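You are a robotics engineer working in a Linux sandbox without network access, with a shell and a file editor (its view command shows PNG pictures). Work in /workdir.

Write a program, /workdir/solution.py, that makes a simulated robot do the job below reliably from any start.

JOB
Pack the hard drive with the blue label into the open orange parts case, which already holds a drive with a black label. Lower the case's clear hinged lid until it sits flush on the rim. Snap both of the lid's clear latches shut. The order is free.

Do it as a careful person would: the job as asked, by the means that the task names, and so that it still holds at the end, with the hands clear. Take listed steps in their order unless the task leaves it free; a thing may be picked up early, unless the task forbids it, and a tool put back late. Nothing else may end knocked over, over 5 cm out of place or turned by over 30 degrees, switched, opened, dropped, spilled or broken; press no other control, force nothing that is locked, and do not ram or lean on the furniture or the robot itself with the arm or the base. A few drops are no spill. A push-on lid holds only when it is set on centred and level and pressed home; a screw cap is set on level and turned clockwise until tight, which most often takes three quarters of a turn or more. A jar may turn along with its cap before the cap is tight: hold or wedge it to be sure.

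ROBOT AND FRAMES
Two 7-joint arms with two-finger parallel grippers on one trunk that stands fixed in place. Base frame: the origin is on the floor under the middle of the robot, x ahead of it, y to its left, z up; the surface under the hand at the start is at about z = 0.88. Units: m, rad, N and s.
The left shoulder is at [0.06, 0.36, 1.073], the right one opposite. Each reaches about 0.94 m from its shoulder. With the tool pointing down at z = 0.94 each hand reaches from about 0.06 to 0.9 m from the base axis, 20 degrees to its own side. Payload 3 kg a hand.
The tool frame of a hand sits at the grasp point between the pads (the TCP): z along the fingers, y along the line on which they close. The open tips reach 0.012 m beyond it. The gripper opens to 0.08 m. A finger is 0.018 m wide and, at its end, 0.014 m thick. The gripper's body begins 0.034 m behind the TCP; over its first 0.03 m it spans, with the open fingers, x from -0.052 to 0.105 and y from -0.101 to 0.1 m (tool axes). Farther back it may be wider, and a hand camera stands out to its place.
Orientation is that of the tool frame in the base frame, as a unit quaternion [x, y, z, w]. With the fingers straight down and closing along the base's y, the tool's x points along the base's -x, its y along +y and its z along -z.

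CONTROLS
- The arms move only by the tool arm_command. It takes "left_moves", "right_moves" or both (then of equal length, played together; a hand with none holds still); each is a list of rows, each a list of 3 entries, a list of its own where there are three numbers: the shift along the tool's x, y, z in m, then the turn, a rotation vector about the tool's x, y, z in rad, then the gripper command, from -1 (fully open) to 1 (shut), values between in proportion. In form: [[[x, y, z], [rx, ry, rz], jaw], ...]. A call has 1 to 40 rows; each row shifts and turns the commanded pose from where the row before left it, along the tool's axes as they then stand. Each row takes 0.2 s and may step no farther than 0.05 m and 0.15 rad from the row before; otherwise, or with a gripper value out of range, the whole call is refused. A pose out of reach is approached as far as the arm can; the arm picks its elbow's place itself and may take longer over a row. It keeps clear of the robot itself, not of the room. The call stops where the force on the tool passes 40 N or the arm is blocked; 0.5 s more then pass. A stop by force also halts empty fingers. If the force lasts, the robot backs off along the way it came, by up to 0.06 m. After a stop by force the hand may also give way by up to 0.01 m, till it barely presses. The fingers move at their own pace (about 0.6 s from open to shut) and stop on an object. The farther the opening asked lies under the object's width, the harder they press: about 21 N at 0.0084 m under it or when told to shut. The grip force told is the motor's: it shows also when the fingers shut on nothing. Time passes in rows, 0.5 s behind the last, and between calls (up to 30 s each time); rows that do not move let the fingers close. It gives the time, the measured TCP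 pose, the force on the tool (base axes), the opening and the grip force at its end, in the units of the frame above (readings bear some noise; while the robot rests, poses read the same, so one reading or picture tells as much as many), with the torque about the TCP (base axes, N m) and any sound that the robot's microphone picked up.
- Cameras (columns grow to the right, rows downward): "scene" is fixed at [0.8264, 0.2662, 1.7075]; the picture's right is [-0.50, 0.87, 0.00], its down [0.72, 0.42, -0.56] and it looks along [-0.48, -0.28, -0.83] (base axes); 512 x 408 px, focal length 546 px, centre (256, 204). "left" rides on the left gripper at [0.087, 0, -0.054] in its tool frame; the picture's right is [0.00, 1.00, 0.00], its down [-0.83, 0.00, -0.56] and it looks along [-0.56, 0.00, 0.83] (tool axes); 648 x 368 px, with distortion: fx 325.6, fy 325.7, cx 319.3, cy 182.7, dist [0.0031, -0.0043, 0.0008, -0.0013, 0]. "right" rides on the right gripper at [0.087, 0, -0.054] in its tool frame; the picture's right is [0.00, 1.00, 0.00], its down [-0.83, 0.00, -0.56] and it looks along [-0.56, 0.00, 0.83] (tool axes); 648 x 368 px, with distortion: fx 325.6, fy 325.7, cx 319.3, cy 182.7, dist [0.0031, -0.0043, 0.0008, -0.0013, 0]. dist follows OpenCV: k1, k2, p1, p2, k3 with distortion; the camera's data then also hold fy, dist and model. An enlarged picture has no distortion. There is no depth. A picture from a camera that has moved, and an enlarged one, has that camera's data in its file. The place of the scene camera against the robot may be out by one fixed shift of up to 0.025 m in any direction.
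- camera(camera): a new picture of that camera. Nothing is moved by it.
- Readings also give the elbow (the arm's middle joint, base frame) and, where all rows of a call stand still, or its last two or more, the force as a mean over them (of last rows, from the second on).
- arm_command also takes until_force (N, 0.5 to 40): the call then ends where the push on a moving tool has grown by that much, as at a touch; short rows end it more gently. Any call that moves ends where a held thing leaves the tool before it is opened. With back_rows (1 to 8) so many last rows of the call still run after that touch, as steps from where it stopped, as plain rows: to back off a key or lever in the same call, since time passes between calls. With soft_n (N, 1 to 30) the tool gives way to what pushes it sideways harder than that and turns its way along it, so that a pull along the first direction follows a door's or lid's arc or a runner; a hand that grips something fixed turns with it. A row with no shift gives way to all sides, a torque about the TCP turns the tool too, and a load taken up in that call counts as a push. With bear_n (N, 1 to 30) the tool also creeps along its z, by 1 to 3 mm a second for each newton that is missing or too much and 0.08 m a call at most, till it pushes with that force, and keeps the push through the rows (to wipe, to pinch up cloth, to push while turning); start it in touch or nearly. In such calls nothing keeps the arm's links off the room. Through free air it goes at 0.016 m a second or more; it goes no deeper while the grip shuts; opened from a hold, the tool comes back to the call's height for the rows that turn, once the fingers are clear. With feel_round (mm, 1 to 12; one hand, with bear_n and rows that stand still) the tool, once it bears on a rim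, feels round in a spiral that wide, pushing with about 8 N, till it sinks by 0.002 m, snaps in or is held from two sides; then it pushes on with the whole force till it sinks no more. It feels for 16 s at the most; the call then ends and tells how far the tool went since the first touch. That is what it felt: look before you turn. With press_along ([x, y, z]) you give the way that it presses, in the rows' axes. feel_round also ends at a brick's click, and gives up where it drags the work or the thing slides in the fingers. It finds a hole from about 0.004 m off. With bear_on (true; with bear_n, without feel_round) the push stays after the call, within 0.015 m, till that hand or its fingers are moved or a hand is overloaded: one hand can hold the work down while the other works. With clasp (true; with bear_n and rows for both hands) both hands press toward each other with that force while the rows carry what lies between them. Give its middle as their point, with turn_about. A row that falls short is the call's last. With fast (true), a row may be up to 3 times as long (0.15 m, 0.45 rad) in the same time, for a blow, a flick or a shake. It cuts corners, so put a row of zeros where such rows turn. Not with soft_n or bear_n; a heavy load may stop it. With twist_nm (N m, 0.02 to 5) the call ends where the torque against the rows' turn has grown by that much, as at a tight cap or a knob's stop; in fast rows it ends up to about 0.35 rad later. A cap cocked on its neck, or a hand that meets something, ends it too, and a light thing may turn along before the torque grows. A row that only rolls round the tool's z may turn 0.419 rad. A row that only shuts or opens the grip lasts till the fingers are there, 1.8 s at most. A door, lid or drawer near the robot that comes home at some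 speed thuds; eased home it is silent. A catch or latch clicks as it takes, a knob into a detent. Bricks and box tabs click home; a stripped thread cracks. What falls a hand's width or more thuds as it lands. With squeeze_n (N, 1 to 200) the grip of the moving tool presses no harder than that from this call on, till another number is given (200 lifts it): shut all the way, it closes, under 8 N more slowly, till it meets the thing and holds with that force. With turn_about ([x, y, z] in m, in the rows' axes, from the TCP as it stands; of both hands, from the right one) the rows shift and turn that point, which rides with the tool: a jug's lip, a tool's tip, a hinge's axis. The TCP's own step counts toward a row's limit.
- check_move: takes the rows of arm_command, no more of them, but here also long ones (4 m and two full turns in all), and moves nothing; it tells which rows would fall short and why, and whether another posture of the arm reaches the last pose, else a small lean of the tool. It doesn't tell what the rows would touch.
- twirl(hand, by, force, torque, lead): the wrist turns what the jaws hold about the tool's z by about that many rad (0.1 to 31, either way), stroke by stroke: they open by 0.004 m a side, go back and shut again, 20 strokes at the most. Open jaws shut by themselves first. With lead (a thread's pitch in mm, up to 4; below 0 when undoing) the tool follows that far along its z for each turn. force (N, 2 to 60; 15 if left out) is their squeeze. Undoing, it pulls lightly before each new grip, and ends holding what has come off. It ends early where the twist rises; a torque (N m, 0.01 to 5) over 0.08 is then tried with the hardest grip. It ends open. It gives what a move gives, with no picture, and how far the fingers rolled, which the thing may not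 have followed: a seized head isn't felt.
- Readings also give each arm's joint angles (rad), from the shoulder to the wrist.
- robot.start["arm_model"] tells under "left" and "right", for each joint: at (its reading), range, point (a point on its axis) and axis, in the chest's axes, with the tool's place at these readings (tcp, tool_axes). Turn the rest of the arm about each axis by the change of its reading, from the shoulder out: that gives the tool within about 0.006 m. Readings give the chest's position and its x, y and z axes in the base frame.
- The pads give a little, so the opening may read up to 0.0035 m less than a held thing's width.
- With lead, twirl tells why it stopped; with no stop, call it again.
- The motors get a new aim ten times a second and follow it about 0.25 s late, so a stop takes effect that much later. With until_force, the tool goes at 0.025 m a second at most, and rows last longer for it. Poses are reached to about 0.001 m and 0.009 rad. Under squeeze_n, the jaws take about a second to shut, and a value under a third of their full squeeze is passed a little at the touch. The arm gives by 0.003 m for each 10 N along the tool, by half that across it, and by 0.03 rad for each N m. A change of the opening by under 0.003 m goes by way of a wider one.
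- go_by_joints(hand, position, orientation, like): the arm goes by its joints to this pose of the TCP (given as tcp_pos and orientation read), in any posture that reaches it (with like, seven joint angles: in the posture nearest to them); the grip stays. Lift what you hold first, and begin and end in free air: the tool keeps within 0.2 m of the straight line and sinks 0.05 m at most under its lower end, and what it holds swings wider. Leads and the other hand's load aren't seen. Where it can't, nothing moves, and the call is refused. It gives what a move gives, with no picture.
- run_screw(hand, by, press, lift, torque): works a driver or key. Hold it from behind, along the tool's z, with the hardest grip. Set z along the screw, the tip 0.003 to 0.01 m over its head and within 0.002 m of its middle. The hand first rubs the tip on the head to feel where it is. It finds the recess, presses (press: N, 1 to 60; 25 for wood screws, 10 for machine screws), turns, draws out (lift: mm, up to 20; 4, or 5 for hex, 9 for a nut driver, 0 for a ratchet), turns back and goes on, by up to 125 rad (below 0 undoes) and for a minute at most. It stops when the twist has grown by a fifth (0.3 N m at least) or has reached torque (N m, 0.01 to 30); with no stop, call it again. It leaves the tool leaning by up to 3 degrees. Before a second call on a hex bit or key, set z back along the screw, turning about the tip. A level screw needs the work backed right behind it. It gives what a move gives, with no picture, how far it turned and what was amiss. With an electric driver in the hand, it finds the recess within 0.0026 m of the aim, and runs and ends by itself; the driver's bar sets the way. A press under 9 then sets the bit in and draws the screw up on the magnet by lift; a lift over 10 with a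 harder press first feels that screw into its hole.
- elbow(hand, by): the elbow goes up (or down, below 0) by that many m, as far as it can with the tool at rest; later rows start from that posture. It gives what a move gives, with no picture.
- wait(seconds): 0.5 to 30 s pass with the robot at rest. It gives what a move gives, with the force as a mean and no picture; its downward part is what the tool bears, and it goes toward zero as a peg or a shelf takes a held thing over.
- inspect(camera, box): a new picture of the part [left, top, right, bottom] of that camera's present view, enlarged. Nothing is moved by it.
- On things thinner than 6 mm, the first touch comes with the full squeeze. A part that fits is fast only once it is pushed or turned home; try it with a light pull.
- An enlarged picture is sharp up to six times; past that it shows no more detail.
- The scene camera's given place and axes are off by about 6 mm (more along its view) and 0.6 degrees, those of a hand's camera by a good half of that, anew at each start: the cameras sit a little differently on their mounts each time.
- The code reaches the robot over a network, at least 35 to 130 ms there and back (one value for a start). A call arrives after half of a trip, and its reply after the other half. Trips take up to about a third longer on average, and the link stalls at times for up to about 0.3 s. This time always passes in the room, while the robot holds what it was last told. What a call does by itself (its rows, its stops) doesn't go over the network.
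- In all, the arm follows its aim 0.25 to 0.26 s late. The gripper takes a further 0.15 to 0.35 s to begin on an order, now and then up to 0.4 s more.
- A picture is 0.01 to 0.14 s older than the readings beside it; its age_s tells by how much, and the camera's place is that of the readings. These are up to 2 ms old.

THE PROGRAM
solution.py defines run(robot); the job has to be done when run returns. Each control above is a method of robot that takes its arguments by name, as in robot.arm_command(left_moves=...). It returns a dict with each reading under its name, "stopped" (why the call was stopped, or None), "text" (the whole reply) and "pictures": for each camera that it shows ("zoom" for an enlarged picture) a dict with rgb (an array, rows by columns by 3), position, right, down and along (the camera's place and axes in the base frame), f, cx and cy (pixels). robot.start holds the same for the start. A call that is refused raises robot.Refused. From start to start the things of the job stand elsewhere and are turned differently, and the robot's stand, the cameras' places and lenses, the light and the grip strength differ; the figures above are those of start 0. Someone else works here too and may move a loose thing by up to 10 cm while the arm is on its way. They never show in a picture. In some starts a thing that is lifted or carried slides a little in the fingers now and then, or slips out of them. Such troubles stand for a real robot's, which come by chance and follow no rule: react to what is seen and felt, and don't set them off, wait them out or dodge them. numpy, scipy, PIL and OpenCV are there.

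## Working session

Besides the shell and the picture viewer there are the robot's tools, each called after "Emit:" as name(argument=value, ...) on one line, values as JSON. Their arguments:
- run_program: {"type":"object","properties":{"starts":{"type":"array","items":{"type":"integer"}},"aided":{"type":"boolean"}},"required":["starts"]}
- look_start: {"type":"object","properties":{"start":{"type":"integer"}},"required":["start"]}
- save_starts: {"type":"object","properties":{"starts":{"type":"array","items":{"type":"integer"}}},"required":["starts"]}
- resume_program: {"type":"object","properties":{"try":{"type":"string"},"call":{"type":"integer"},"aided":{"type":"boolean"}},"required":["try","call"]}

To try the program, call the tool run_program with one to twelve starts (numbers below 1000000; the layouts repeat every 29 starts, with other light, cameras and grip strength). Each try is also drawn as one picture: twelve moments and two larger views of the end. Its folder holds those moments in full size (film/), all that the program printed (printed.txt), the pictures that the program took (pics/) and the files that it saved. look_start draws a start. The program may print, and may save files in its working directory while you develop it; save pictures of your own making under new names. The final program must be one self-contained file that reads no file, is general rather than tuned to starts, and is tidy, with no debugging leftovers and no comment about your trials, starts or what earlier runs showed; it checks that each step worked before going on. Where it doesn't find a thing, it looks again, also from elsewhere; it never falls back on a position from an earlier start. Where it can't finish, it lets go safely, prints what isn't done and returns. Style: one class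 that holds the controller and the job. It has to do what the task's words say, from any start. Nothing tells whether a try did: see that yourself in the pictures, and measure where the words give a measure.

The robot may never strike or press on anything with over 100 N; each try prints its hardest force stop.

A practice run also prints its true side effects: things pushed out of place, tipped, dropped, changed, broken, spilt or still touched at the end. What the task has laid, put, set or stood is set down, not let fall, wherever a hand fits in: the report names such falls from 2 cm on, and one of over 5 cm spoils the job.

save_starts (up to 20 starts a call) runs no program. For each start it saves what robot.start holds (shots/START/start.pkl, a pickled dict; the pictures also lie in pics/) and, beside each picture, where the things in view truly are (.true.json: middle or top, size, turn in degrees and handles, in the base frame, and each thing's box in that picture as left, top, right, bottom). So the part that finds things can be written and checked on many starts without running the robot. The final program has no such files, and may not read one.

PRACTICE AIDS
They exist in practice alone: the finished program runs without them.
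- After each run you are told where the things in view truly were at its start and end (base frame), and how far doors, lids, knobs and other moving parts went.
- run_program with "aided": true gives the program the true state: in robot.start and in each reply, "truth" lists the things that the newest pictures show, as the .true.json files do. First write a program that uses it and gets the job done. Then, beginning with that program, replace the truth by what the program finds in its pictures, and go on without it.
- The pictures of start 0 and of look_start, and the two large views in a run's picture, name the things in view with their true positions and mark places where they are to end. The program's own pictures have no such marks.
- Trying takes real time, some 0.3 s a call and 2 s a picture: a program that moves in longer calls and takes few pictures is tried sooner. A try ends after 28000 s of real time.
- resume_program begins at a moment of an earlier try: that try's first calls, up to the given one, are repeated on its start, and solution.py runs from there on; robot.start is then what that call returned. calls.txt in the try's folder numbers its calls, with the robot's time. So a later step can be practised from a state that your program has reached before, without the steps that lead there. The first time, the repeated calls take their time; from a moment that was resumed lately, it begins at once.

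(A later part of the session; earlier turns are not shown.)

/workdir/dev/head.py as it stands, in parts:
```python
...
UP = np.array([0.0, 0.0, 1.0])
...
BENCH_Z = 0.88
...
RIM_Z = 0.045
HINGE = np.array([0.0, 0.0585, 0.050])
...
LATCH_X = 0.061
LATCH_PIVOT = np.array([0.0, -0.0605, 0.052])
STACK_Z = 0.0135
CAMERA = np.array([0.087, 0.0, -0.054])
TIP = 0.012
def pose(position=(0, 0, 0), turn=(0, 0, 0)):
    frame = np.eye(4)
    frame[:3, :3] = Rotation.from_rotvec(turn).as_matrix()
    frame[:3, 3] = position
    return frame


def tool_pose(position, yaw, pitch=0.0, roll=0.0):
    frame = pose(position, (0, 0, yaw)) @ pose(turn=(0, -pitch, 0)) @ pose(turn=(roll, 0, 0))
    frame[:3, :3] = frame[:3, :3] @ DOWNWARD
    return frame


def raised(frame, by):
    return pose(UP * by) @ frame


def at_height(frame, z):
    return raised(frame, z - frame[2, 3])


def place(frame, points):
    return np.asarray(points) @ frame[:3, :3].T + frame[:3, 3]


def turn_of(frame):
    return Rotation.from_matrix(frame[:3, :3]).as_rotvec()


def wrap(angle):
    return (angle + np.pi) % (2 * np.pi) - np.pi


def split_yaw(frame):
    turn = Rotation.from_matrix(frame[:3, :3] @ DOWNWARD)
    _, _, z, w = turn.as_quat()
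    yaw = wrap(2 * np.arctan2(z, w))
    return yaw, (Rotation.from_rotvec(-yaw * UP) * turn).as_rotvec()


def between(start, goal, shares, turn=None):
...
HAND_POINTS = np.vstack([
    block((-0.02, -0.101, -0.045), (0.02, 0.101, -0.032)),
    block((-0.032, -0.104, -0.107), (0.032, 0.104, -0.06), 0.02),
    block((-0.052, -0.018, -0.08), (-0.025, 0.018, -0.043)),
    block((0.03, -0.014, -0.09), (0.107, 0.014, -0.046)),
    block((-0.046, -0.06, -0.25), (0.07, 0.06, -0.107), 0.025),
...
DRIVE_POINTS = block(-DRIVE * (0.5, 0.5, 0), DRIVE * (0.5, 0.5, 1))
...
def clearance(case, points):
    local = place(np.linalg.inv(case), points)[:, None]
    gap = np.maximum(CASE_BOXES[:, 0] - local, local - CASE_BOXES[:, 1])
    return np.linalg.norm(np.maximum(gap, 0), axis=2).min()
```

```bash
cd /workdir; for s in 1 2 4; do tail -n +2 runs/017_start$s/log.txt | cut -c1-250; done; tail -n +2 runs/017_start3/log.txt | cut -c1-170
```

```text
  X 4.7 ['right hand out of reach, approached as far as the arm can: row 4 (row 4: the arm is stretched; short by 0.007 m and 0.017 rad)']
  off [-0.0062 -0.0052 -0.0014] [-0.0039 -0.0272 -0.001 ]
  X 5.5 ['right hand out of reach, approached as far as the arm can: row 1 (row 1: the arm is stretched; short by 0.023 m and 0.087 rad)']
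  off [ 0.1712 -0.1358 -0.0316] [-0.3703  0.0222  0.7612]
  off [-0.0326 -0.1512 -0.1147] [-0.1854  0.0148  0.8235]
  off [ 0.1056 -0.0533 -0.1067] [-0.0014  0.0247  0.8358]
  off [ 0.1661  0.0924 -0.0661] [-0.2251 -0.0023  0.8081]
  off [-0.0368  0.1976 -0.1097] [-0.1252 -0.0224  0.8297]
   right hand would fall short: row 8, 9, 10, 11, 12, 13, 14, 15, 16, 17, 18, 19, 20, 21, 22 (row 8: the arm woul
   right hand would fall short: row 15, 16, 17, 18, 19, 20, 21, 22, 23, 24, 25, 26, 27, 28 (row 15: joint 2 at it
opts [[-2.5352  0.     -2.5482  0.2849  0.21    0.    ]
 [-2.7307  3.1416  0.5934  0.2861  0.21    0.    ]]
  off [0.3901 0.0193 0.0002] [-0.2345  0.023   0.8084]
  X 24.1 ["right hand out of reach, approached as far as the arm can: row 3 (row 3: the arm would meet the robot's body; short by 0.005 m and 0.0 rad)"]
  off [ 0.3988  0.0132 -0.0929] [-0.1256  0.0648  0.8319]
  X 24.9 ["right hand out of reach, approached as far as the arm can: row 1 (row 1: the arm would meet the robot's body; short by 0.026 m and 0.122 rad)"]
  off [ 0.3206  0.0128 -0.2991] [0.0205 0.3944 0.847 ]
  settle [ 0.3206  0.0128 -0.2991] [0.0205 0.3944 0.847 ]
  off [ 0.0028 -0.0036 -0.0006] [ 0.004 -0.006  0.002]
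  X 6.5 ['right hand out of reach, approached as far as the arm can: row 1 (row 1: the arm is stretched; short by 0.034 m and 0.122 rad)']
  off [ 0.2016 -0.1376 -0.0268] [-0.403   0.0424  0.79  ]
  off [-0.0244 -0.1773 -0.1204] [-0.1837  0.035   0.8745]
  off [ 0.1283 -0.0536 -0.1141] [-0.0139  0.0416  0.8897]
  off [ 0.1791  0.1188 -0.0708] [-0.262  -0.0037  0.847 ]
  off [-0.0567  0.2169 -0.1183] [-0.136  -0.0492  0.8754]
   right hand would fall short: row 14, 15, 16, 17, 18 (row 14: joint 2, 4 at its end (1 is at the shoulder); sho
   right hand would fall short: row 10 (row 10: the arm would meet the robot's body; short by 0.023 m and 0.0 rad
opts [[-2.6259  0.      1.6406  0.2347  0.21    0.    ]
 [-1.4812  3.1416 -1.501   0.2118  0.21    0.    ]]
  off [ 0.2768  0.2256 -0.0495] [-0.2727  0.0416  0.8474]
  off [ 0.2732  0.2233 -0.0892] [-0.1448  0.0454  0.8771]
  X 27.2 ['right hand out of reach, approached as far as the arm can: row 3 (row 3: joint 4 at its end (1 is at the shoulder); short by 0.025 m and 0.105 rad)']
  off [ 0.2196  0.2275 -0.2045] [0.1157 0.1553 0.8862]
  settle [ 0.2196  0.2275 -0.2045] [0.1157 0.1553 0.8862]
  off [-0.0042  0.0005  0.0003] [ 0. -0.  0.]
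  X 8.4 ['right hand out of reach, approached as far as the arm can: row 1 (row 1: the arm is stretched; short by 0.025 m and 0.122 rad)']
  off [ 0.1083 -0.0644 -0.0715] [-0.3462  0.045   0.6854]
  off [ 0.0054 -0.0589 -0.1156] [-0.1541  0.0395  0.7518]
  off [ 0.0346  0.0111 -0.1168] [-0.0207  0.0477  0.7635]
  off [ 0.0816  0.0474 -0.0971] [-0.2364 -0.0045  0.7241]
  off [-0.0173  0.0962 -0.1149] [-0.117  -0.0498  0.7542]
opts [[-12.6713   0.       1.1868   0.1372   0.21     1.    ]
 [-11.7879   3.1416   4.3284   0.06     0.21     1.    ]]
  off [ 0.0338  0.2375 -0.1168] [-0.2679  0.0099  0.7172]
  off [ 0.0184  0.2344 -0.1204] [-0.162   0.0134  0.7483]
  off [-0.027   0.2426 -0.1186] [0.1099 0.0089 0.7562]
  settle [-0.027   0.2426 -0.1186] [0.1099 0.0089 0.7562]
  off [ 0.0034  0.0009 -0.0009] [-0.004 -0.002 -0.002]
  X 8.7 ['left hand out of reach, approached as far as the arm can: row 12 (row 12: the arm is stretched; short by 0.005 m and 0.0 rad)']
  off [ 0.0033  0.004  -0.0003] [ 0.0019 -0.0068  0.0005]
  off [-0.0007  0.0034 -0.001 ] [ 0.004  -0.0008 -0.0025]
  off [-0.0014  0.004   0.0004] [0.0001 0.0029 0.0008]
  off [0.003  0.0036 0.0003] [0.0016 0.0005 0.0032]
  off [ 0.0034 -0.0008  0.0015] [-0.0003  0.0021  0.0065]
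  off [ 0.0008 -0.005   0.0004] [-0.0031 -0.0017  0.0002]
   left hand would fall short: row 12, 13, 14, 15 (row 12: joint 1 at its end (1 is at the shoulder); short by 0.
opts [[-12.6277   0.      -1.6232   0.1645   0.21     1.    ]
 [ -0.5908   3.1416   1.5184   0.2431   0.21     0.    ]]
  off [ 0.0036 -0.0019  0.003 ] [ 0.0004  0.0009 -0.0063]
  off [ 0.0039 -0.001  -0.0001] [-0.0028 -0.0015  0.0025]
  off [ 0.0034 -0.0028 -0.0025] [-0.0013  0.0023  0.0003]
  settle [ 0.0034 -0.0028 -0.0025] [-0.0013  0.0023  0.0003]
  off [ 0.0036 -0.0024 -0.0005] [-0.0026  0.0046  0.0006]
  settle [0.0003 0.0004 0.002 ] [-0.0013  0.0023  0.0003]
early touch 0.8938
in hand gripped 33.7 [0.0026 0.0007 0.0084] tilt 0 z 0.0 open 0.0693 34.1
  off [-0.0017  0.0015  0.0017] [ 0.0003 -0.0085  0.0024]
  T carry hard drive ([0.399, -0.083, 0.885], -97.0, 0) -> ([0.406, -0.042, 0.914], -108.0, 0)
in hand carry 35.4 [ 0.0024 -0.0003  0.009 ] tilt 0 z 0.029 open 0.0693 33.7
  off [0.0041 0.0026 0.0034] [-0.0031 -0.0041  0.0009]
  T carry hard drive ([0.406, -0.042, 0.914], -108.0, 0) -> ([0.425, 0.068, 0.991], -135.0, 0)
in hand carry 37.0 [ 0.0023 -0.0005  0.0091] tilt 0 z 0.106 open 0.0693 33.7
  off [ 0.0033  0.0001 -0.0001] [ 0.0003 -0.0034  0.002 ]
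  T carry hard drive ([0.425, 0.068, 0.991], -135.0, 0) -> ([0.44, 0.175, 1.065], -163.0, 0)
in hand carry 38.6 [0.0022 0.0002 0.0087] tilt 0 z 0.18 open 0.0693 33.9
  off [ 0.0027 -0.0011  0.    ] [-0.0001 -0.0018  0.0028]
  T carry hard drive ([0.44, 0.175, 1.065], -163.0, 0) -> ([0.456, 0.282, 1.095], 170.0, 0)
in hand carry 40.3 [ 0.0028 -0.0002  0.0086] tilt 0 z 0.21 open 0.0693 33.5
over 40.3 0.0693 [0.068, -0.337, 0.112, 2.306, 0.038, 1.382, -3.161]
in hand over 40.3 [ 0.0028 -0.0002  0.0086] tilt 0 z 0.21 open 0.0693 33.5
  off [ 0.0033 -0.0017  0.0019] [-0.0021 -0.0017  0.003 ]
  T over hard drive ([0.456, 0.282, 1.095], 170.0, 0) -> ([0.455, 0.282, 0.951], 170.0, 0)
in hand over 42.0 [0.0027 0.0005 0.0086] tilt 0 z 0.066 open 0.0693 34.0
  off [ 0.0042 -0.001   0.0012] [-0.0021 -0.0017  0.003 ]
  settle [ 0.0042 -0.001   0.0012] [-0.0021 -0.0017  0.003 ]
  off [0.0041 0.0001 0.0007] [-0.0045 -0.0053  0.004 ]
  settle [-0.0001  0.0011 -0.0005] [-0.0024 -0.0037  0.001 ]
  T over2 hard drive ([0.455, 0.282, 0.951], 170.0, 0) -> ([0.452, 0.28, 0.939], 170.0, 0)
in hand over2 43.6 [0.0027 0.0002 0.0086] tilt 0 z 0.054 open 0.0693 34.2
down -1.0534676642137697e-07 [0.0, 0.2, 1.5]
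  T down hard drive ([0.452, 0.28, 0.939], 170.0, 0) -> ([0.453, 0.279, 0.898], 170.0, 0)
  T down orange parts case ([0.456, 0.303, 0.883], 80.0, None) -> ([0.457, 0.303, 0.883], 80.0, None)
in hand down 46.2 [0.0032 0.0005 0.009 ] tilt 0 z 0.013 open 0.0693 33.8
  off [-0.0029 -0.0017  0.0015] [-0.     0.002 -0.002]
  off [-0.0028 -0.0016  0.0018] [-0.0002 -0.     -0.002 ]
  off [-0.0021  0.0012 -0.0003] [-0.0001  0.0007 -0.0026]
  T placed hard drive ([0.453, 0.279, 0.898], 170.0, 0) -> ([0.453, 0.28, 0.898], 170.0, 0)
  off [ 0.0032 -0.0011  0.0004] [-0.0031 -0.0026 -0.006 ]
  off [ 0.0035 -0.0013  0.0001] [-0.0031 -0.0026 -0.006 ]
  T lid44 hard drive ([0.453, 0.28, 0.898], 170.0, 0) -> ([0.453, 0.279, 0.898], 170.0, 0)
  T lid44 parts case lid 92.0 -> 44.1
  T lid3 orange parts case ([0.457, 0.303, 0.883], 80.0, None) -> ([0.455, 0.303, 0.883], 80.0, None)
  T lid3 parts case lid 44.1 -> 2.7
lid end stopped in row 20 (left hand): the force on the tool changed by as much as was asked; the commanded pose now lies on the row's line, as far along as the tool got 
  T out parts case lid 2.7 -> -0.0
  off [-0.0005  0.0025  0.0013] [-0.0027  0.0002 -0.0001]
  off [-0.0004  0.0025  0.0016] [-0.  0.  0.]
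lid top 0.05499999999999994
  off [-0.0018  0.0017  0.0013] [-0.0026  0.0047 -0.0089]
  off [-0.0013  0.0013  0.0012] [-0.001   0.0059 -0.0086]
  heard click
  T latch orange parts case ([0.455, 0.303, 0.883], 80.0, None) -> ([0.454, 0.303, 0.883], 79.0, None)
  T latch left case latch 80.0 -> -0.0
  off [-0.0003  0.0009 -0.0019] [-0.0025  0.0011 -0.0067]
  heard click
  T latch orange parts case ([0.454, 0.303, 0.883], 79.0, None) -> ([0.453, 0.303, 0.883], 80.0, None)
  T latch right case latch 79.9 -> -0.0
  off [-0.0016 -0.001  -0.0011] [-0.0019  0.0036 -0.0086]
  off [ 0.0001 -0.0011 -0.002 ] [-0.0037  0.0026 -0.0071]
  off [-0.0004 -0.001  -0.0019] [-0.0034  0.0024 -0.0083]
  off [-0.0019  0.0023 -0.001 ] [-0.0002  0.0044 -0.0057]
end 103.3 {'hard drive': ([0.449, 0.28, 0.898], 170.0, 0), 'orange parts case': ([0.453, 0.303, 0.883], 80.0, None), 'parts case lid': -0.0, 'left case latch': -0.0, 'rig
```

```bash
cd /workdir; cat > dev/a3.py <<'E'
import pickle
np.set_printoptions(precision=4, suppress=True, linewidth=160)
_f=open('log.txt','w')
def say(*a): _f.write(' '.join(map(str,a))+'\n'); _f.flush()
CRUISE_Z=0.24
GRASP_Z=0.0146
LEAN=np.radians(12)
CAMERA_TILT=np.radians(34)
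def gaze(target, yaw, tilt, distance):
    frame=tool_pose((0,0,0),yaw,tilt-CAMERA_TILT)
    frame[:3,3]=target-distance*frame[:3,:3]@[-np.sin(CAMERA_TILT-.08),0,np.cos(CAMERA_TILT-.08)]
    return frame@pose(-CAMERA)
def line(start, goal, step=0.035, turn=None):
    (yaw0,lean0),(yaw1,lean1)=split_yaw(start),split_yaw(goal)
    turn = wrap(yaw1-yaw0) if turn is None else turn
    n = int(max(np.linalg.norm(goal[:3,3]-start[:3,3])/step, (abs(turn)+np.linalg.norm(lean1-lean0))/0.14))+1
    return between(start, goal, np.arange(1,n+1)/n, turn)
class Job:
    def __init__(self, robot):
        self.robot = robot; self.state = robot.start
        self.aim = {h: self.measured(h) for h in ('left','right')}
        self.jaw = {'left': -1.0, 'right': -1.0}
        self.model = robot.start['arm_model']; self.heard=[]; self.log=[]; self.T={}; self.hand='left'; self.calibrated=set()
    def measured(self, hand=None):
        hand=hand or self.hand
        return pose(self.state[hand+'_tcp_pos'], Rotation.from_quat(self.state[hand+'_orientation']).as_rotvec())
    def rows(self, start, frames):
        steps=[np.linalg.inv(a)@b for a,b in zip([start]+frames,frames)]
        return {self.hand+'_moves':[[s[:3,3].tolist(),turn_of(s).tolist(),self.jaw[self.hand]] for s in steps]}
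    def play(self, frames, **options):
        hand=self.hand
        for i in range(0, len(frames), 40):
            part = frames[i:i+40]
            self.state = self.robot.arm_command(**self.rows(self.aim[hand], part), **options)
            if self.state.get('heard'): self.heard.append(self.state['heard']); say('  heard', self.state['heard'])
            x=[l for l in self.state['text'].split('\n') if not l.startswith(('time','left_','right_','chest','left joints','right joints','heard','stops so'))]
            if x and 'until_force' not in options: say('  X',self.state['time'],x)
            if self.state['stopped'] or 'out of reach' in self.state['text']:
                self.aim[hand] = self.measured(); return False
            self.aim[hand] = part[-1]
        e=np.linalg.inv(self.aim[hand])@self.measured()
        if np.linalg.norm(e[:3,3])>.008 or np.linalg.norm(turn_of(e))>.025: say('  off',e[:3,3],turn_of(e))
        return True
    def move(self, goal, step=0.035, **o):
        return self.play(line(self.aim[self.hand], goal, step), **o)
    def settle(self):
        aim=self.aim[self.hand]; a=self.measured(); self.state=self.robot.wait(seconds=.5); b=self.measured()
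        self.aim[self.hand]=b; self.move(aim,.003)
        say('  settle mm',*[np.round((x-aim)[:3,3]*1e3,1) for x in (a,b,self.measured())])
    def wrist_angle(self, frame):
        m=self.model[self.hand]; sh=np.array(m['point'][0]); w=frame[:3,3]-.2*frame[:3,2]
        return np.sign(m['axis'][6][2])*(split_yaw(frame)[0]-np.arctan2(w[1]-sh[1],w[0]-sh[0]))
    def winding(self, frame):
        return wrap(self.wrist_angle(frame)-np.mean(self.model[self.hand]['range'][6]))
    def turn_to(self, start, goal, w0=None):
        m=self.model[self.hand]; s=np.sign(m['axis'][6][2])
        w=self.state[self.hand+'_joint angles'][6]-np.mean(m['range'][6]) if w0 is None else w0
        w+=wrap(self.winding(start)-w)
        t=wrap(split_yaw(goal)[0]-split_yaw(start)[0])
        return t+2*np.pi*round((s*(self.winding(goal)-w)-t)/(2*np.pi))
    def route(self, goal):
        a=self.aim[self.hand]; safe=BENCH_Z+CRUISE_Z
        a1=at_height(a,max(a[2,3],safe)); g1=at_height(goal,max(goal[2,3],safe))
        return (line(a,a1) if a1[2,3]>a[2,3] else [])+line(a1,g1,.045,self.turn_to(a1,g1))+(line(g1,goal) if g1[2,3]>goal[2,3] else [])
    def fly(self, goal): return self.play(self.route(goal))
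    def reach(self, frames):
        k=len(frames)//39+1; f=frames[::-1][::k][::-1]
        t=self.robot.check_move(**self.rows(self.aim[self.hand],f))['text']
        if 'short' in t: say('  ',len(f),t[:25],t[t.index('('):][:70])
        return 'short' not in t
    def grip(self, opening):
        self.jaw[self.hand]=float(np.clip(1-opening/.04,-1,1)); self.play([self.aim[self.hand]])
    def park(self):
        a=self.aim[self.hand]; low=at_height(a,BENCH_Z+CRUISE_Z); s=1 if self.hand=='left' else -1
        g=tool_pose((.24,s*.56,BENCH_Z+CRUISE_Z),0)
        self.play(line(a,low)+line(low,g,.045,self.turn_to(low,g)))
    def use(self, hand):
        if hand!=self.hand: self.park(); self.hand=hand
    def look(self, tag, cam=None):
        cam=cam or self.hand
        r=self.robot.camera(camera=cam); t=r['truth']; p=r['pictures'][cam]
        self.log.append(dict(tag=tag,cam=cam,pic=p,truth=t,tool=self.measured(),opening=self.state.get(self.hand+'_opening')))
        self.take(t,tag); self.log[-1]['T']=dict(self.T); return p
    def take(self,t,tag):
        for x in t:
            n=x['name']
            if n=='hard drive':
                if abs(x['centre'][2]-.889)<.0007 and x['tilt']==0: n='black'
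                elif x['centre'][0]>.7 and x['centre'][1]>.1: continue
            if n in('hard drive','black','orange parts case','parts case lid','left case latch','right case latch'):
                v=x.get('now') if 'now' in x else (x.get('centre',x.get('top')),x['yaw'],x.get('tilt'))
                if n in self.T and self.T[n]!=v and n!='black' and not(n=='hard drive' and tag in('carry','over','down','over2') ) and not('latch' in n and abs(self.T[n]-v)<1): say('  T',tag,n,self.T[n],'->',v)
                self.T[n]=v
    def case(self):
        c,y,_=self.T['orange parts case']; return pose((c[0],c[1],BENCH_Z),(0,0,np.radians(y)))
    def drive(self):
        c,y,_=self.T['hard drive']; return pose((c[0],c[1],BENCH_Z),(0,0,np.radians(y)))
    def facing(self, p):
        sh=self.model[self.hand]['point'][0]; return np.arctan2(p[1]-sh[1],p[0]-sh[0])
    def view(self, target, yaw, tilts, distance, tag):
        for tilt in tilts:
            way=self.route(gaze(target,yaw,tilt,distance))
            if self.reach(way):
                self.play(way); self.look(tag); return True
        return False
    def calib(self):
        if self.hand in self.calibrated: return
        self.calibrated.add(self.hand)
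        c=place(self.case(),UP*RIM_Z); az=self.facing(c); s=np.sign(self.model[self.hand]['axis'][6][2])
        for k,(dy,tilts) in enumerate([(0,(.2,.4,.6)),(1.4,(.45,.3)),(-1.4,(.45,.3)),(-2.8,(.35,.1))]):
            self.view(c,az+s*dy,tilts,.33,'cal%d'%k)
    def inhand(self,tag):
        self.look(tag); dc,dy,dt=self.T['hard drive']; m=self.measured(); hand=self.hand
        off=np.linalg.inv(m)@[*dc,1]; say('in hand',tag,self.state['time'],np.round(off[:3]*1e3,1),'tilt',dt,'z',round(dc[2]-.885,3),'open',self.state[hand+'_opening'],self.state[hand+'_grip_force']); return off
    def carry(self, case, grasp, held, goal, turn):
        pts=np.vstack([HAND_POINTS,place(held,DRIVE_POINTS)]); best=None
        end=at_height(goal,grasp[2,3]); lo=min(grasp[0,3],goal[0,3])-.03; hi=max(grasp[0,3],goal[0,3]+.08)
        vias=[(grasp[:3,3]+end[:3,3])/2]+[place(case,(r*np.cos(a),r*np.sin(a),GRASP_Z)) for r in(.12,.22) for a in np.arange(-6,2)*np.pi/5]
        for via in vias:
            if not lo<=via[0]<=hi: continue
            for share in(.5,1):
                mid=between(grasp,end,[share],turn)[0]; mid[:3,3]=via
                flat=[grasp]+line(grasp,mid,.025,turn*share)+line(mid,end,.025,turn*(1-share)); hs=[]
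                for f in flat:
                    for h in np.arange(.03,.25,.015):
                        if clearance(case,place(raised(f,h),pts))>.012: break
                    hs.append(h)
                hs=np.array(hs); n=len(hs); pad=np.pad(hs,1,mode='edge'); hs=np.maximum.reduce([pad[:-2],pad[1:-1],pad[2:]])
                hs=np.array([(hs-.03*abs(np.arange(n)-i)).max() for i in range(n)])
                cost=hs.max()+.002*n
                if best is None or cost<best[0]: best=(cost,[raised(f,h) for f,h in zip(flat,hs)],hs.max())
        _,way,top=best
        return line(grasp,way[0],.015)+way[1:],top
    def run(self):
        self.take(self.robot.start['truth'],'start')
        self.use('right'); self.view(np.array([.52,-.03,BENCH_Z]),0,(.45,),.52,'survey')
        c=self.case()[:3,3]; d=self.drive()[:3,3]
        far=lambda h:max(np.linalg.norm((p-self.model[h]['point'][0])[:2]) for p in(c,d))
        say(self.T)
        for attempt in range(6):
            for hand in sorted(('left','right'),key=far):
                self.use(hand); self.calib()
                case=self.case(); drive=self.drive(); opts=[]
                hover=case@tool_pose((-.022,-.012,STACK_Z+GRASP_Z),np.pi/2,LEAN)
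                for flip in(0,np.pi):
                    g=drive@tool_pose((0,0,GRASP_Z),flip,LEAN); held=np.linalg.inv(g)@drive
                    turn=self.turn_to(g,hover,self.winding(g))
                    cl=clearance(case,place(g,HAND_POINTS))
                    way,top=self.carry(case,g,held,hover,turn)
                    ok=self.reach(self.route(g)+way+[hover])
                    opts.append((-ok*10-min(cl,.03)*100+abs(turn)*.1+top+max(0,abs(self.winding(g))-2.4)*3,flip,turn,cl,top,ok))
                say(hand,'opts',*np.array(opts)); _,flip,turn,cl,top,ok=min(opts)
                if ok: break
            else: return say('NO REACH')
            g=drive@tool_pose((0,0,GRASP_Z),flip,LEAN); c=drive[:3,3]
            self.grip(.08); moved=False
            for tag,h,lean in(('drive_high',CRUISE_Z,-.15),('drive_mid',.11,0),('drive_low',.045,LEAN)):
                f=drive@tool_pose((0,0,h),flip,lean)
                self.fly(f) if tag=='drive_high' else self.move(f)
                self.look(tag); moved=np.linalg.norm(self.drive()[:3,3]-c)>.002
                if moved: break
            if not moved:
                self.settle()
                if not self.move(g,until_force=5): say('early touch',self.measured()[2,3])
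                self.look('drive_at'); moved=np.linalg.norm(self.drive()[:3,3]-c)>.002
            if moved:
                say('MOVED',self.state['time'],self.drive()[:3,3]-c)
                self.fly(drive@tool_pose((0,0,.3),flip,-.15)); self.look('again'); continue
            held=np.linalg.inv(g)@self.drive()
            self.grip(0); self.inhand('gripped')
            case=self.case(); hover=case@tool_pose((-.022,-.012,STACK_Z+GRASP_Z),np.pi/2,LEAN)
            way,top=self.carry(case,g,held,hover,self.turn_to(g,hover))
            for i in range(0,len(way),6):
                ok=self.play(way[i:i+6]); self.inhand('carry')
                if not ok: break
            if not ok or self.state[hand+'_opening']<.06:
                say('LOST'); self.grip(.08); self.fly(at_height(self.aim[hand],BENCH_Z+.3)@pose(turn=(0,.35,0))); self.look('lost'); self.look('lost','scene'); continue
            for h in (.05,.045):
                off=self.inhand('over'); case=self.case()
                goal=case@tool_pose((-.022,0,STACK_Z+GRASP_Z),np.pi/2,LEAN)
                goal=goal@pose((held@[0,0,.005,1]-off)[:3]*[1,0,1])
                self.move(raised(goal,h))
            self.settle(); self.inhand('over2')
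            self.move(raised(goal,-.004),until_force=4); say('down',self.measured()[2,3]-goal[2,3],self.state[hand+'_force']); self.inhand('down')
            self.grip(.078); self.move(raised(self.aim[hand],.05),step=.02)
            self.move(at_height(self.aim[hand],BENCH_Z+.24)); self.grip(.08)
            self.view(place(case,(0,0,RIM_Z)),split_yaw(goal)[0],(.3,.5),.33,'placed')
            break
        self.lid()
    def fork(self,t,lx,side,w=.04):
        th=np.radians(t); a=np.radians(np.interp(t,[10,30,70,92],[35,15,15,0]))
        e=np.array([0,-np.cos(th),np.sin(th)]); n=np.array([0,np.sin(th),np.cos(th)])
        Y=np.array([0,np.cos(a),np.sin(a)]); Z=np.array([0,np.sin(a),-np.cos(a)])
        push=HINGE+[lx,0,0]+.107*e+.004*n-Y*w/2-Z*TIP
        bear=HINGE+[lx,0,0]+.143*e-.004*n+Y*w/2-Z*(TIP-.012)
        k=np.interp(t,[22,32],[1,0])
        return self.case0@pose(push*(1-k)+bear*k,(a,0,0))@tool_pose((0,0,0),side*np.pi)
    def lid(self):
        self.case0=case=self.case(); ok=False
        for hand in sorted(('left','right'),key=lambda h:h!=self.hand):
            self.use(hand); sh=np.array(self.model[hand]['point'][0])
            lx=min((-LATCH_X,LATCH_X),key=lambda x:abs(np.linalg.norm((place(case,(x,-.1,0))-sh)[:2])-.5))
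            for side in sorted((0,1),key=lambda k:abs(self.winding(case@tool_pose((0,0,0),k*np.pi)))):
                way=[self.fork(t,lx,side) for t in np.arange(92,-1,-4)]
                ok=self.reach(self.route(way[0])+way+line(way[-1],self.fork(0,-lx,side)))
                if ok: break
            if ok: break
        else: return say('NO LID REACH')
        say('lid',hand,side,lx); self.calib(); self.case0=case=self.case()
        def ori(p,a): return case@pose(p,(a,0,0))@tool_pose((0,0,0),side*np.pi)
        fork=lambda t:self.fork(t,lx,side)
        s0=pose(case[:3,1]*.008)@fork(92)
        self.fly(raised(s0,.08)); self.look('lid_above')
        self.move(raised(s0,.05)); self.grip(.04); self.settle()
        self.move(s0,step=.01); self.look('lid_in')
        def arc(a,b,s=3): return [fork(t) for t in np.arange(a,b-.1,-s)]
        self.play(arc(92,44)); self.settle(); self.look('lid44')
        self.play(arc(42,10,2)); self.settle(); self.play(arc(9,3,1)); self.look('lid3')
        self.play(arc(2.75,-3,.25),until_force=4); say('lid end',bool(self.state['stopped']),(self.measured()-fork(0))[:3,3])
        self.move(pose(-case[:3,1]*.025+UP*.012)@self.aim[hand],step=.004)
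        self.move(raised(self.aim[hand],.05)); self.look('lid_out'); self.grip(.08)
        c=place(case,(0,-.01,.05)); self.view(c,split_yaw(s0)[0],(.3,.5),.3,'closed'); case=self.case(); self.grip(0)
        self.move(ori((0,-.048,.052+.02+TIP),0)); self.move(ori((0,-.048,.045+TIP),0),until_force=5); say('lid top',self.measured()[2,3]-TIP-BENCH_Z)
        self.move(ori((0,-.048,.052+.02+TIP),0))
        al=np.radians(25); Y=np.array([0,np.cos(al),np.sin(al)]); Z=np.array([0,np.sin(al),-np.cos(al)])
        for x in(-LATCH_X,LATCH_X):
            case=self.case()
            def corner(v,z): return ori(LATCH_PIVOT+[x,v,z]-Y*.014-Z*TIP,al)
            self.move(corner(-.012,.03)); self.move(corner(-.012,.012)); self.settle()
            way=[corner(-.012,.008)]+[corner(-.012,z) for z in np.arange(.004,-.0161,-.004)]+[corner(v,-.019) for v in np.arange(-.010,-.0019,.002)]
            self.play(way); self.look('latch')
            self.move(corner(-.012,-.019)); self.move(corner(-.02,.03))
        self.grip(.08); self.view(c,split_yaw(s0)[0],(.3,.5),.3,'end')
        self.view(c,split_yaw(case@DOWN4)[0]+np.pi/2,(.6,.8),.3,'end_front')
        say('end',self.state['time'],self.T)
DOWN4=tool_pose((0,0,0),0)
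def run(robot):
    j=Job(robot)
    try: j.run()
    finally: pickle.dump(j.log,open('log.pkl','wb'))
E
cat dev/head.py dev/a3.py > solution.py; python3 -c "import ast;ast.parse(open('solution.py').read())"
```

```text
(no output)
```

Emit:
run_program(starts=[1,2,4], aided=true)

```text
start 1: the program ran to its end; ended at 120 s after 112 calls; force stops 0; side effects: none; picture: runs/018_start1/film.png
truly, at the start (base frame, m): hard drive middle [0.486, -0.337, 0.885], turned -179.0 degrees; orange parts case top [0.499, 0.173, 0.883], turned -55.0 degrees; parts case lid middle [0.55, 0.208, 0.988], turned to 92.0 degrees (shut 0.0, open 92.0); left case latch middle [0.516, 0.258, 1.064], turned to 80.0 degrees (shut 0.0, open 80.0); right case latch middle [0.586, 0.158, 1.064], turned to 80.0 degrees (shut 0.0, open 80.0); erase button middle [0.811, 0.026, 0.977], slid to -0.0 (shut 0.0, open 0.003); flex offcut middle [0.689, -0.02, 0.888], turned 44.0 degrees; lithium cell middle [0.685, -0.23, 0.889], turned -90.0 degrees; test button middle [0.801, -0.166, 0.909], slid to -0.0 (shut 0.0, open 0.003); lithium cell middle [0.719, -0.23, 0.889], turned -90.0 degrees; steel bracket middle [0.745, -0.011, 0.884], turned 111.0 degrees; lithium cell middle [0.753, -0.23, 0.889], turned -90.0 degrees; cell tester spring contact middle [0.88, -0.087, 0.944], slid to -0.0 (shut 0.0, open 0.011); disk eraser switch middle [0.807, 0.156, 0.974], turned to -22.0 degrees (shut -22.0, open 22.0); cell tester middle [0.87, -0.12, 0.912], turned -90.0 degrees; precision screwdriver middle [0.53, 0.471, 0.891], turned -93.0 degrees
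truly, at the end (base frame, m): orange parts case top [0.502, 0.175, 0.883], turned -54.0 degrees; parts case lid middle [0.502, 0.175, 0.932], turned to -0.0 degrees (shut 0.0, open 92.0); left case latch middle [0.416, 0.187, 0.917], turned to -0.0 degrees (shut 0.0, open 80.0); right case latch middle [0.488, 0.088, 0.917], turned to -0.0 degrees (shut 0.0, open 80.0); parts case middle [0.5, 0.173, 0.903], turned -54.0 degrees; hard drive middle [0.48, 0.204, 0.889], turned -54.0 degrees; antenna lead middle [0.443, 0.614, 0.87]; antenna lead middle [0.463, 0.608, 0.868]; laptop lid middle [0.432, 0.793, 0.912], turned to -0.0 degrees (shut 0.0, open 120.0); board fragment middle [0.7, 0.2, 0.884], turned -90.0 degrees; screwdriver tray middle [0.532, 0.509, 0.9], turned -93.0 degrees; laptop middle [0.434, 0.793, 0.894], turned -86.0 degrees; flex offcut middle [0.689, -0.02, 0.888], turned 44.0 degrees; precision screwdriver middle [0.533, 0.523, 0.891], turned -93.0 degrees; precision screwdriver middle [0.531, 0.497, 0.891], turned -93.0 degrees; precision screwdriver middle [0.53, 0.471, 0.891], turned -93.0 degrees
truly, parts that move: parts case lid turns from 0 (shut) to 92 (open) degrees: 92 at the start, -0 to 92 on the way, -0 at the end; left case latch turns from 0 (shut) to 80 (open) degrees: 80 at the start, -0 to 80 on the way, -0 at the end; right case latch turns from 0 (shut) to 80 (open) degrees: 80 at the start, -0 to 80 on the way, -0 at the end; erase button slides from 0 (shut) to 3 (open) mm: -0 at the start, -0 to -0 on the way, -0 at the end; test button slides from 0 (shut) to 3 (open) mm: -0 at the start, -0 to -0 on the way, -0 at the end; cell tester spring contact slides from 0 (shut) to 11 (open) mm: -0 at the start, -0 to -0 on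 the way, -0 at the end; disk eraser switch turns from -22 (shut) to 22 (open) degrees: -22 at the start, -22 to -22 on the way, -22 at the end; laptop lid turns from 0 (shut) to 120 (open) degrees: -0 at the start, -0 to -0 on the way, -0 at the end

start 2: the program ran to its end; ended at 127 s after 117 calls; force stops 0; side effects: none; picture: runs/018_start2/film.png
truly, at the start (base frame, m): hard drive middle [0.479, -0.239, 0.885], turned 43.0 degrees; orange parts case top [0.51, 0.193, 0.883], turned 47.0 degrees; parts case lid middle [0.465, 0.235, 0.988], turned to 92.0 degrees (shut 0.0, open 92.0); left case latch middle [0.423, 0.192, 1.064], turned to 80.0 degrees (shut 0.0, open 80.0); right case latch middle [0.506, 0.281, 1.064], turned to 80.0 degrees (shut 0.0, open 80.0); flex offcut middle [0.639, 0.03, 0.888], turned 44.0 degrees; precision screwdriver middle [0.48, 0.521, 0.891], turned -93.0 degrees; erase button middle [0.761, 0.076, 0.977], slid to -0.0 (shut 0.0, open 0.003); lithium cell middle [0.635, -0.18, 0.889], turned -90.0 degrees; hard drive middle [0.486, 0.167, 0.889], turned 47.0 degrees; precision screwdriver middle [0.481, 0.547, 0.891], turned -93.0 degrees; screwdriver tray middle [0.482, 0.559, 0.9], turned -93.0 degrees; parts case middle [0.512, 0.191, 0.903], turned 47.0 degrees; precision screwdriver middle [0.483, 0.573, 0.891], turned -93.0 degrees; lithium cell middle [0.669, -0.18, 0.889], turned -90.0 degrees; steel bracket middle [0.695, 0.039, 0.884], turned 111.0 degrees
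truly, at the end (base frame, m): parts case lid middle [0.509, 0.194, 0.932], turned to -0.0 degrees (shut 0.0, open 92.0); left case latch middle [0.513, 0.108, 0.917], turned to 0.1 degrees (shut 0.0, open 80.0); right case latch middle [0.597, 0.197, 0.917], turned to -0.0 degrees (shut 0.0, open 80.0); board fragment middle [0.65, 0.25, 0.884], turned -90.0 degrees; parts case middle [0.511, 0.193, 0.903], turned 47.0 degrees; disk eraser switch middle [0.757, 0.206, 0.974], turned to -22.0 degrees (shut -22.0, open 22.0); flex offcut middle [0.639, 0.03, 0.888], turned 44.0 degrees; erase button middle [0.761, 0.076, 0.977], slid to -0.0 (shut 0.0, open 0.003); monitor socket middle [0.72, 0.285, 0.886], turned -23.0 degrees; steel bracket middle [0.695, 0.039, 0.884], turned 111.0 degrees; disk eraser drawer middle [0.811, 0.14, 0.909], slid to 0.0 (shut 0.0, open 0.125); disk eraser middle [0.88, 0.14, 0.945], turned -90.0 degrees; hard drive middle [0.87, 0.275, 0.885], turned 0.0 degrees; cell tester spring contact middle [0.83, -0.037, 0.944], slid to -0.0 (shut 0.0, open 0.011); antenna lead middle [0.393, 0.664, 0.87]; cell tester middle [0.82, -0.07, 0.912], turned -90.0 degrees
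truly, parts that move: parts case lid turns from 0 (shut) to 92 (open) degrees: 92 at the start, -0 to 92 on the way, -0 at the end; left case latch turns from 0 (shut) to 80 (open) degrees: 80 at the start, 0.1 to 80 on the way, 0.1 at the end; right case latch turns from 0 (shut) to 80 (open) degrees: 80 at the start, -0 to 80 on the way, -0 at the end; erase button slides from 0 (shut) to 3 (open) mm: -0 at the start, -0 to -0 on the way, -0 at the end; laptop lid turns from 0 (shut) to 120 (open) degrees: -0 at the start, -0 to -0 on the way, -0 at the end; disk eraser switch turns from -22 (shut) to 22 (open) degrees: -22 at the start, -22 to -22 on the way, -22 at the end; test button slides from 0 (shut) to 3 (open) mm: -0 at the start, -0 to -0 on the way, -0 at the end; preheater dial turns from 0 (shut) to 120 (open) degrees: 0 at the start, 0 to 0 on the way, 0 at the end

start 4: the program ran to its end; ended at 125 s after 115 calls; force stops 0; side effects: none; picture: runs/018_start4/film.png
truly, at the start (base frame, m): hard drive middle [0.565, -0.225, 0.885], turned 96.0 degrees; orange parts case top [0.51, 0.069, 0.883], turned 74.0 degrees; parts case lid middle [0.451, 0.085, 0.988], turned to 92.0 degrees (shut 0.0, open 92.0); left case latch middle [0.433, 0.028, 1.064], turned to 80.0 degrees (shut 0.0, open 80.0); right case latch middle [0.466, 0.145, 1.064], turned to 80.0 degrees (shut 0.0, open 80.0); hard drive middle [0.5, 0.034, 0.889], turned 74.0 degrees; parts case middle [0.512, 0.068, 0.903], turned 74.0 degrees; lithium cell middle [0.685, -0.23, 0.889], turned -90.0 degrees; flex offcut middle [0.689, -0.02, 0.888], turned 44.0 degrees; erase button middle [0.811, 0.026, 0.977], slid to -0.0 (shut 0.0, open 0.003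); lithium cell middle [0.719, -0.23, 0.889], turned -90.0 degrees; plastic offcut middle [0.627, 0.551, 0.922], turned -145.0 degrees; precision screwdriver middle [0.53, 0.471, 0.891], turned -93.0 degrees; precision screwdriver middle [0.531, 0.497, 0.891], turned -93.0 degrees; board fragment middle [0.667, 0.507, 0.896], turned 131.0 degrees; screwdriver tray middle [0.532, 0.509, 0.9], turned -93.0 degrees
truly, at the end (base frame, m): parts case lid middle [0.508, 0.069, 0.932], turned to -0.0 degrees (shut 0.0, open 92.0); left case latch middle [0.551, -0.006, 0.917], turned to 0.0 degrees (shut 0.0, open 80.0); right case latch middle [0.586, 0.111, 0.917], turned to -0.0 degrees (shut 0.0, open 80.0); parts case middle [0.511, 0.069, 0.903], turned 74.0 degrees; board fragment middle [0.7, 0.2, 0.884], turned -90.0 degrees; hard drive middle [0.498, 0.035, 0.889], turned 74.0 degrees; flex offcut middle [0.689, -0.02, 0.888], turned 44.0 degrees; steel bracket middle [0.745, -0.011, 0.884], turned 111.0 degrees; disk eraser switch middle [0.807, 0.156, 0.974], turned to -22.0 degrees (shut -22.0, open 22.0); erase button middle [0.811, 0.026, 0.977], slid to -0.0 (shut 0.0, open 0.003); monitor socket middle [0.77, 0.235, 0.886], turned -23.0 degrees; disk eraser drawer middle [0.861, 0.09, 0.909], slid to 0.0 (shut 0.0, open 0.125); disk eraser middle [0.93, 0.09, 0.945], turned -90.0 degrees; cell tester spring contact middle [0.88, -0.087, 0.944], slid to -0.0 (shut 0.0, open 0.011); test button middle [0.801, -0.166, 0.909], slid to -0.0 (shut 0.0, open 0.003); hard drive middle [0.92, 0.225, 0.885], turned 0.0 degrees
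truly, parts that move: parts case lid turns from 0 (shut) to 92 (open) degrees: 92 at the start, -0 to 92 on the way, -0 at the end; left case latch turns from 0 (shut) to 80 (open) degrees: 80 at the start, 0 to 80 on the way, 0 at the end; right case latch turns from 0 (shut) to 80 (open) degrees: 80 at the start, -0 to 80 on the way, -0 at the end; erase button slides from 0 (shut) to 3 (open) mm: -0 at the start, -0 to -0 on the way, -0 at the end; laptop lid turns from 0 (shut) to 120 (open) degrees: -0 at the start, -0 to -0 on the way, -0 at the end; disk eraser switch turns from -22 (shut) to 22 (open) degrees: -22 at the start, -22 to -22 on the way, -22 at the end; test button slides from 0 (shut) to 3 (open) mm: -0 at the start, -0 to -0 on the way, -0 at the end; preheater dial turns from 0 (shut) to 120 (open) degrees: 0 at the start, 0 to 0 on the way, 0 at the end
```

```bash
cd /workdir; for s in 1 2 4; do echo == $s; tail -n +2 runs/018_start$s/log.txt | grep -v "T l.*lid\|T latch .* case latch\|T lid44" | cut -c1-150; done
```

```text
== 1
   9 right hand would fall sho (row 7: the arm is stretched; short by 0.017 m and 0.052 rad; no clear
right opts [-12.6852   0.      -2.5482   0.2849   0.06     1.    ] [-12.8807   3.1416   0.5934   0.2861   0.06     1.    ]
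  settle mm [-0.3 -0.4 -0.1] [-0.3 -0.3 -0.5] [-0.4 -0.1 -0.4]
in hand gripped 33.2 [ 2.4  0.1 10.3] tilt 0 z 0.0 open 0.0694 39.8
in hand carry 35.3 [ 2.3 -0.6 10.5] tilt 0 z 0.029 open 0.0694 39.6
in hand carry 37.1 [ 2.3 -0.3 10.8] tilt 0 z 0.027 open 0.0694 39.7
in hand carry 39.0 [ 2.8  0.3 10.4] tilt 0 z 0.058 open 0.0694 40.0
in hand carry 40.8 [ 2.5  0.4 10.3] tilt 0 z 0.056 open 0.0694 39.1
in hand carry 41.7 [ 2.6 -0.3 10.1] tilt 0 z 0.057 open 0.0694 39.6
in hand over 41.7 [ 2.6 -0.3 10.1] tilt 0 z 0.057 open 0.0694 39.6
in hand over 42.5 [ 2.   0.4 10.2] tilt 0 z 0.061 open 0.0694 40.2
  settle mm [-0.7  1.8 -1.2] [-0.8  1.9 -1.1] [-0.7 -1.3 -0.8]
in hand over2 45.2 [ 2.5  0.6 10.8] tilt 1 z 0.057 open 0.0694 39.4
down 0.0004012646695320532 [-0.2, 0.3, 0.1]
in hand down 47.9 [ 2.8  0.3 11. ] tilt 0 z 0.013 open 0.0694 40.0
   4 right hand would fall sho (row 4: the arm is stretched; short by 0.006 m and 0.052 rad; no clear
lid right 1 0.061
  settle mm [-1.8 -1.7  0. ] [-1.8 -1.7  0. ] [0.8 0.1 0.7]
  settle mm [ 1.9  0.4 -0.3] [ 1.8  0.7 -0.4] [-1.   0.5  0.8]
  settle mm [-0.6 -0.2  0.1] [-0.5 -0.2  0.1] [-0.5 -0.2  0.1]
  T lid3 hard drive ([0.486, 0.191, 0.898], -145.0, 0) -> ([0.488, 0.193, 0.898], -144.0, 0)
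  T lid3 orange parts case ([0.499, 0.173, 0.883], -55.0, None) -> ([0.501, 0.175, 0.883], -54.0, None)
lid end False [ 0.      0.     -0.0044]
  T lid_out orange parts case ([0.501, 0.175, 0.883], -54.0, None) -> ([0.502, 0.175, 0.883], -54.0, None)
lid top 0.05489999999999995
  settle mm [-0.7  0.5 -0.5] [-0.3  0.2 -0.7] [0.9 0.  0.2]
  heard click
  T latch hard drive ([0.488, 0.193, 0.898], -144.0, 0) -> ([0.489, 0.193, 0.898], -144.0, 0)
  settle mm [-0.  -1.  -0.5] [ 0.3 -1.7 -0.7] [ 0.3 -0.7  0. ]
  heard click
end 119.8 {'hard drive': ([0.489, 0.193, 0.898], -144.0, 0), 'orange parts case': ([0.502, 0.175, 0.883], -54.0, None), 'parts case lid': -0.0, 'left 
== 2
   9 right hand would fall sho (row 6: the arm is stretched; short by 0.004 m and 0.017 rad; no clear
right opts [-12.7759   0.       1.6406   0.2347   0.06     1.    ] [-11.6324   3.1416  -1.501    0.2118   0.06     1.    ]
  T drive_low hard drive ([0.479, -0.239, 0.885], 43.0, 0) -> ([0.499, -0.185, 0.885], 42.0, 0)
MOVED 29.1 [0.02  0.054 0.   ]
right opts [-12.7742   0.       1.6581   0.1769   0.06     1.    ] [-11.9464   3.1416  -1.4835   0.1551   0.06     1.    ]
  settle mm [-0.7  2.7  2.5] [-0.7  2.7  2. ] [ 0.7 -0.8 -1.8]
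early touch 0.8938
  T gripped hard drive ([0.499, -0.185, 0.885], 42.0, 0) -> ([0.5, -0.186, 0.885], 42.0, 0)
in hand gripped 43.6 [ 2.5 -0.3  8.5] tilt 0 z 0.0 open 0.0695 23.7
in hand carry 45.8 [1.8 0.2 8.7] tilt 0 z 0.03 open 0.0695 23.7
in hand carry 47.8 [ 3. -0.  9.] tilt 0 z 0.06 open 0.0695 23.1
in hand carry 49.7 [ 2.3 -0.3  9.3] tilt 0 z 0.056 open 0.0695 23.1
in hand over 49.7 [2.9 0.4 9.2] tilt 0 z 0.056 open 0.0695 23.1
in hand over 50.8 [2.5 0.3 8.6] tilt 0 z 0.062 open 0.0695 22.7
  settle mm [-0.6 -3.  -1.9] [-0.8 -2.5 -1.8] [-0.2  0.   0.4]
in hand over2 54.0 [ 2.8 -0.2  9.4] tilt 0 z 0.058 open 0.0695 23.1
down 0.0004983423317688196 [-1.1, 0.3, -0.8]
in hand down 56.9 [ 2.5 -0.4  8.6] tilt 0 z 0.014 open 0.0695 23.6
  T placed hard drive ([0.497, 0.179, 0.899], 137.0, 0) -> ([0.497, 0.179, 0.898], 137.0, 0)
lid right 0 -0.061
  settle mm [ 1.8 -2.6  2.7] [ 1.8 -2.6  2.7] [-1.4  1.7 -1.4]
  settle mm [-2.7  2.3 -1.4] [-2.7  2.4 -1.3] [-0.1 -0.6  0.2]
  settle mm [-0.1 -0.6  0.6] [-0.2 -0.5  0.8] [-0.3 -0.5  0. ]
  T lid3 hard drive ([0.497, 0.179, 0.898], 137.0, 0) -> ([0.495, 0.18, 0.898], 137.0, 0)
  T lid3 orange parts case ([0.51, 0.193, 0.883], 47.0, None) -> ([0.509, 0.194, 0.883], 47.0, None)
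lid end True [ 0.0002  0.0001 -0.0045]
   9 right hand would fall sho (row 9: the arm is stretched; short by 0.021 m and 0.14 rad; no clear 
lid top 0.05499999999999994
  settle mm [-1.6  1.5  1.4] [-1.4  1.2  1.5] [ 0.7 -0.2 -0.9]
  heard click
  settle mm [ 1.8 -1.4 -0.7] [ 1.6 -1.5 -0.6] [-0.7  1.1  0.6]
  heard click
   9 right hand would fall sho (row 4: the arm is stretched; short by 0.021 m and 0.0 rad; no clear p
   9 right hand would fall sho (row 4: the arm is stretched; short by 0.021 m and 0.0 rad; another po
   20 right hand would fall sho (row 4: the arm is stretched; short by 0.021 m and 0.0 rad; another po
   20 right hand would fall sho (row 4: the arm is stretched; short by 0.021 m and 0.0 rad; another po
end 126.6 {'hard drive': ([0.495, 0.18, 0.898], 137.0, 0), 'orange parts case': ([0.509, 0.194, 0.883], 47.0, None), 'parts case lid': -0.0, 'left cas
== 4
right opts [-12.8213   0.       1.1868   0.1372   0.06     1.    ] [-11.9367   3.1416   4.3284   0.06     0.06     1.    ]
  T drive_low hard drive ([0.565, -0.225, 0.885], 96.0, 0) -> ([0.52, -0.185, 0.885], 98.0, 0)
MOVED 28.4 [-0.045  0.04   0.   ]
  T again hard drive ([0.52, -0.185, 0.885], 98.0, 0) -> ([0.513, -0.179, 0.885], 98.0, 0)
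right opts [-12.8248   0.       1.1519   0.0897   0.06     1.    ] [-10.7239   3.1416   4.2935   0.0205   0.06     1.    ]
  settle mm [1.5 1.1 0.1] [ 1.4  0.9 -0.1] [-1.   0.6  0.2]
  T gripped hard drive ([0.513, -0.179, 0.885], 98.0, 0) -> ([0.511, -0.179, 0.885], 98.0, 0)
in hand gripped 42.5 [ 2.7 -0.3 10.6] tilt 0 z 0.0 open 0.0694 32.8
in hand carry 44.7 [ 3.3  0.3 10.7] tilt 0 z 0.059 open 0.0694 32.8
in hand carry 46.6 [ 1.9 -0.2 10.2] tilt 0 z 0.059 open 0.0694 32.7
in hand carry 47.6 [ 2.7 -0.2 10.2] tilt 0 z 0.06 open 0.0694 33.3
in hand over 47.6 [ 2.7 -0.2 10.2] tilt 0 z 0.06 open 0.0694 33.3
in hand over 48.7 [ 2.9  0.  10.8] tilt 0 z 0.063 open 0.0694 32.9
  settle mm [-2.   0.3  0.8] [-1.9  0.3  0.7] [ 0.2 -0.3  0.5]
in hand over2 51.6 [ 2.9  0.6 10.8] tilt 0 z 0.059 open 0.0694 33.0
down -0.0003019685770735414 [0.6, 1.0, -0.9]
in hand down 54.6 [ 3.1  0.3 11. ] tilt 0 z 0.013 open 0.0694 32.5
  T placed orange parts case ([0.51, 0.069, 0.883], 74.0, None) -> ([0.509, 0.069, 0.883], 74.0, None)
lid right 0 -0.061
  settle mm [ 0.9  1.2 -1.2] [ 0.9  1.2 -1.2] [-0.3 -0.3  0.5]
  settle mm [ 0.8 -1.   0.9] [ 0.4 -0.7  0.6] [-0.1  0.   0.4]
  settle mm [-0.7  0.3  0.5] [-0.7  0.3  0.4] [-0.3 -1.2  0.2]
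  T lid3 hard drive ([0.503, 0.047, 0.898], 164.0, 0) -> ([0.502, 0.047, 0.898], 163.0, 0)
lid end True [ 0.0003  0.     -0.0045]
lid top 0.05479999999999996
  settle mm [ 2.3 -0.1  0.8] [ 2.  -0.3  0.9] [-0.2 -0.8 -0.2]
  heard click
  settle mm [ 0.  -0.6  0.9] [-0.1 -0.5 -0.1] [-0.1 -0.5  0. ]
  heard click
   9 right hand would fall sho (row 4: the arm is stretched; short by 0.031 m and 0.0 rad; another po
   9 right hand would fall sho (row 4: the arm is stretched; short by 0.031 m and 0.0 rad; another po
   20 right hand would fall sho (row 4: the arm is stretched; short by 0.031 m and 0.0 rad; another po
   20 right hand would fall sho (row 4: the arm is stretched; short by 0.031 m and 0.0 rad; another po
end 124.2 {'hard drive': ([0.502, 0.047, 0.898], 163.0, 0), 'orange parts case': ([0.509, 0.069, 0.883], 74.0, None), 'parts case lid': -0.0, 'left ca
```

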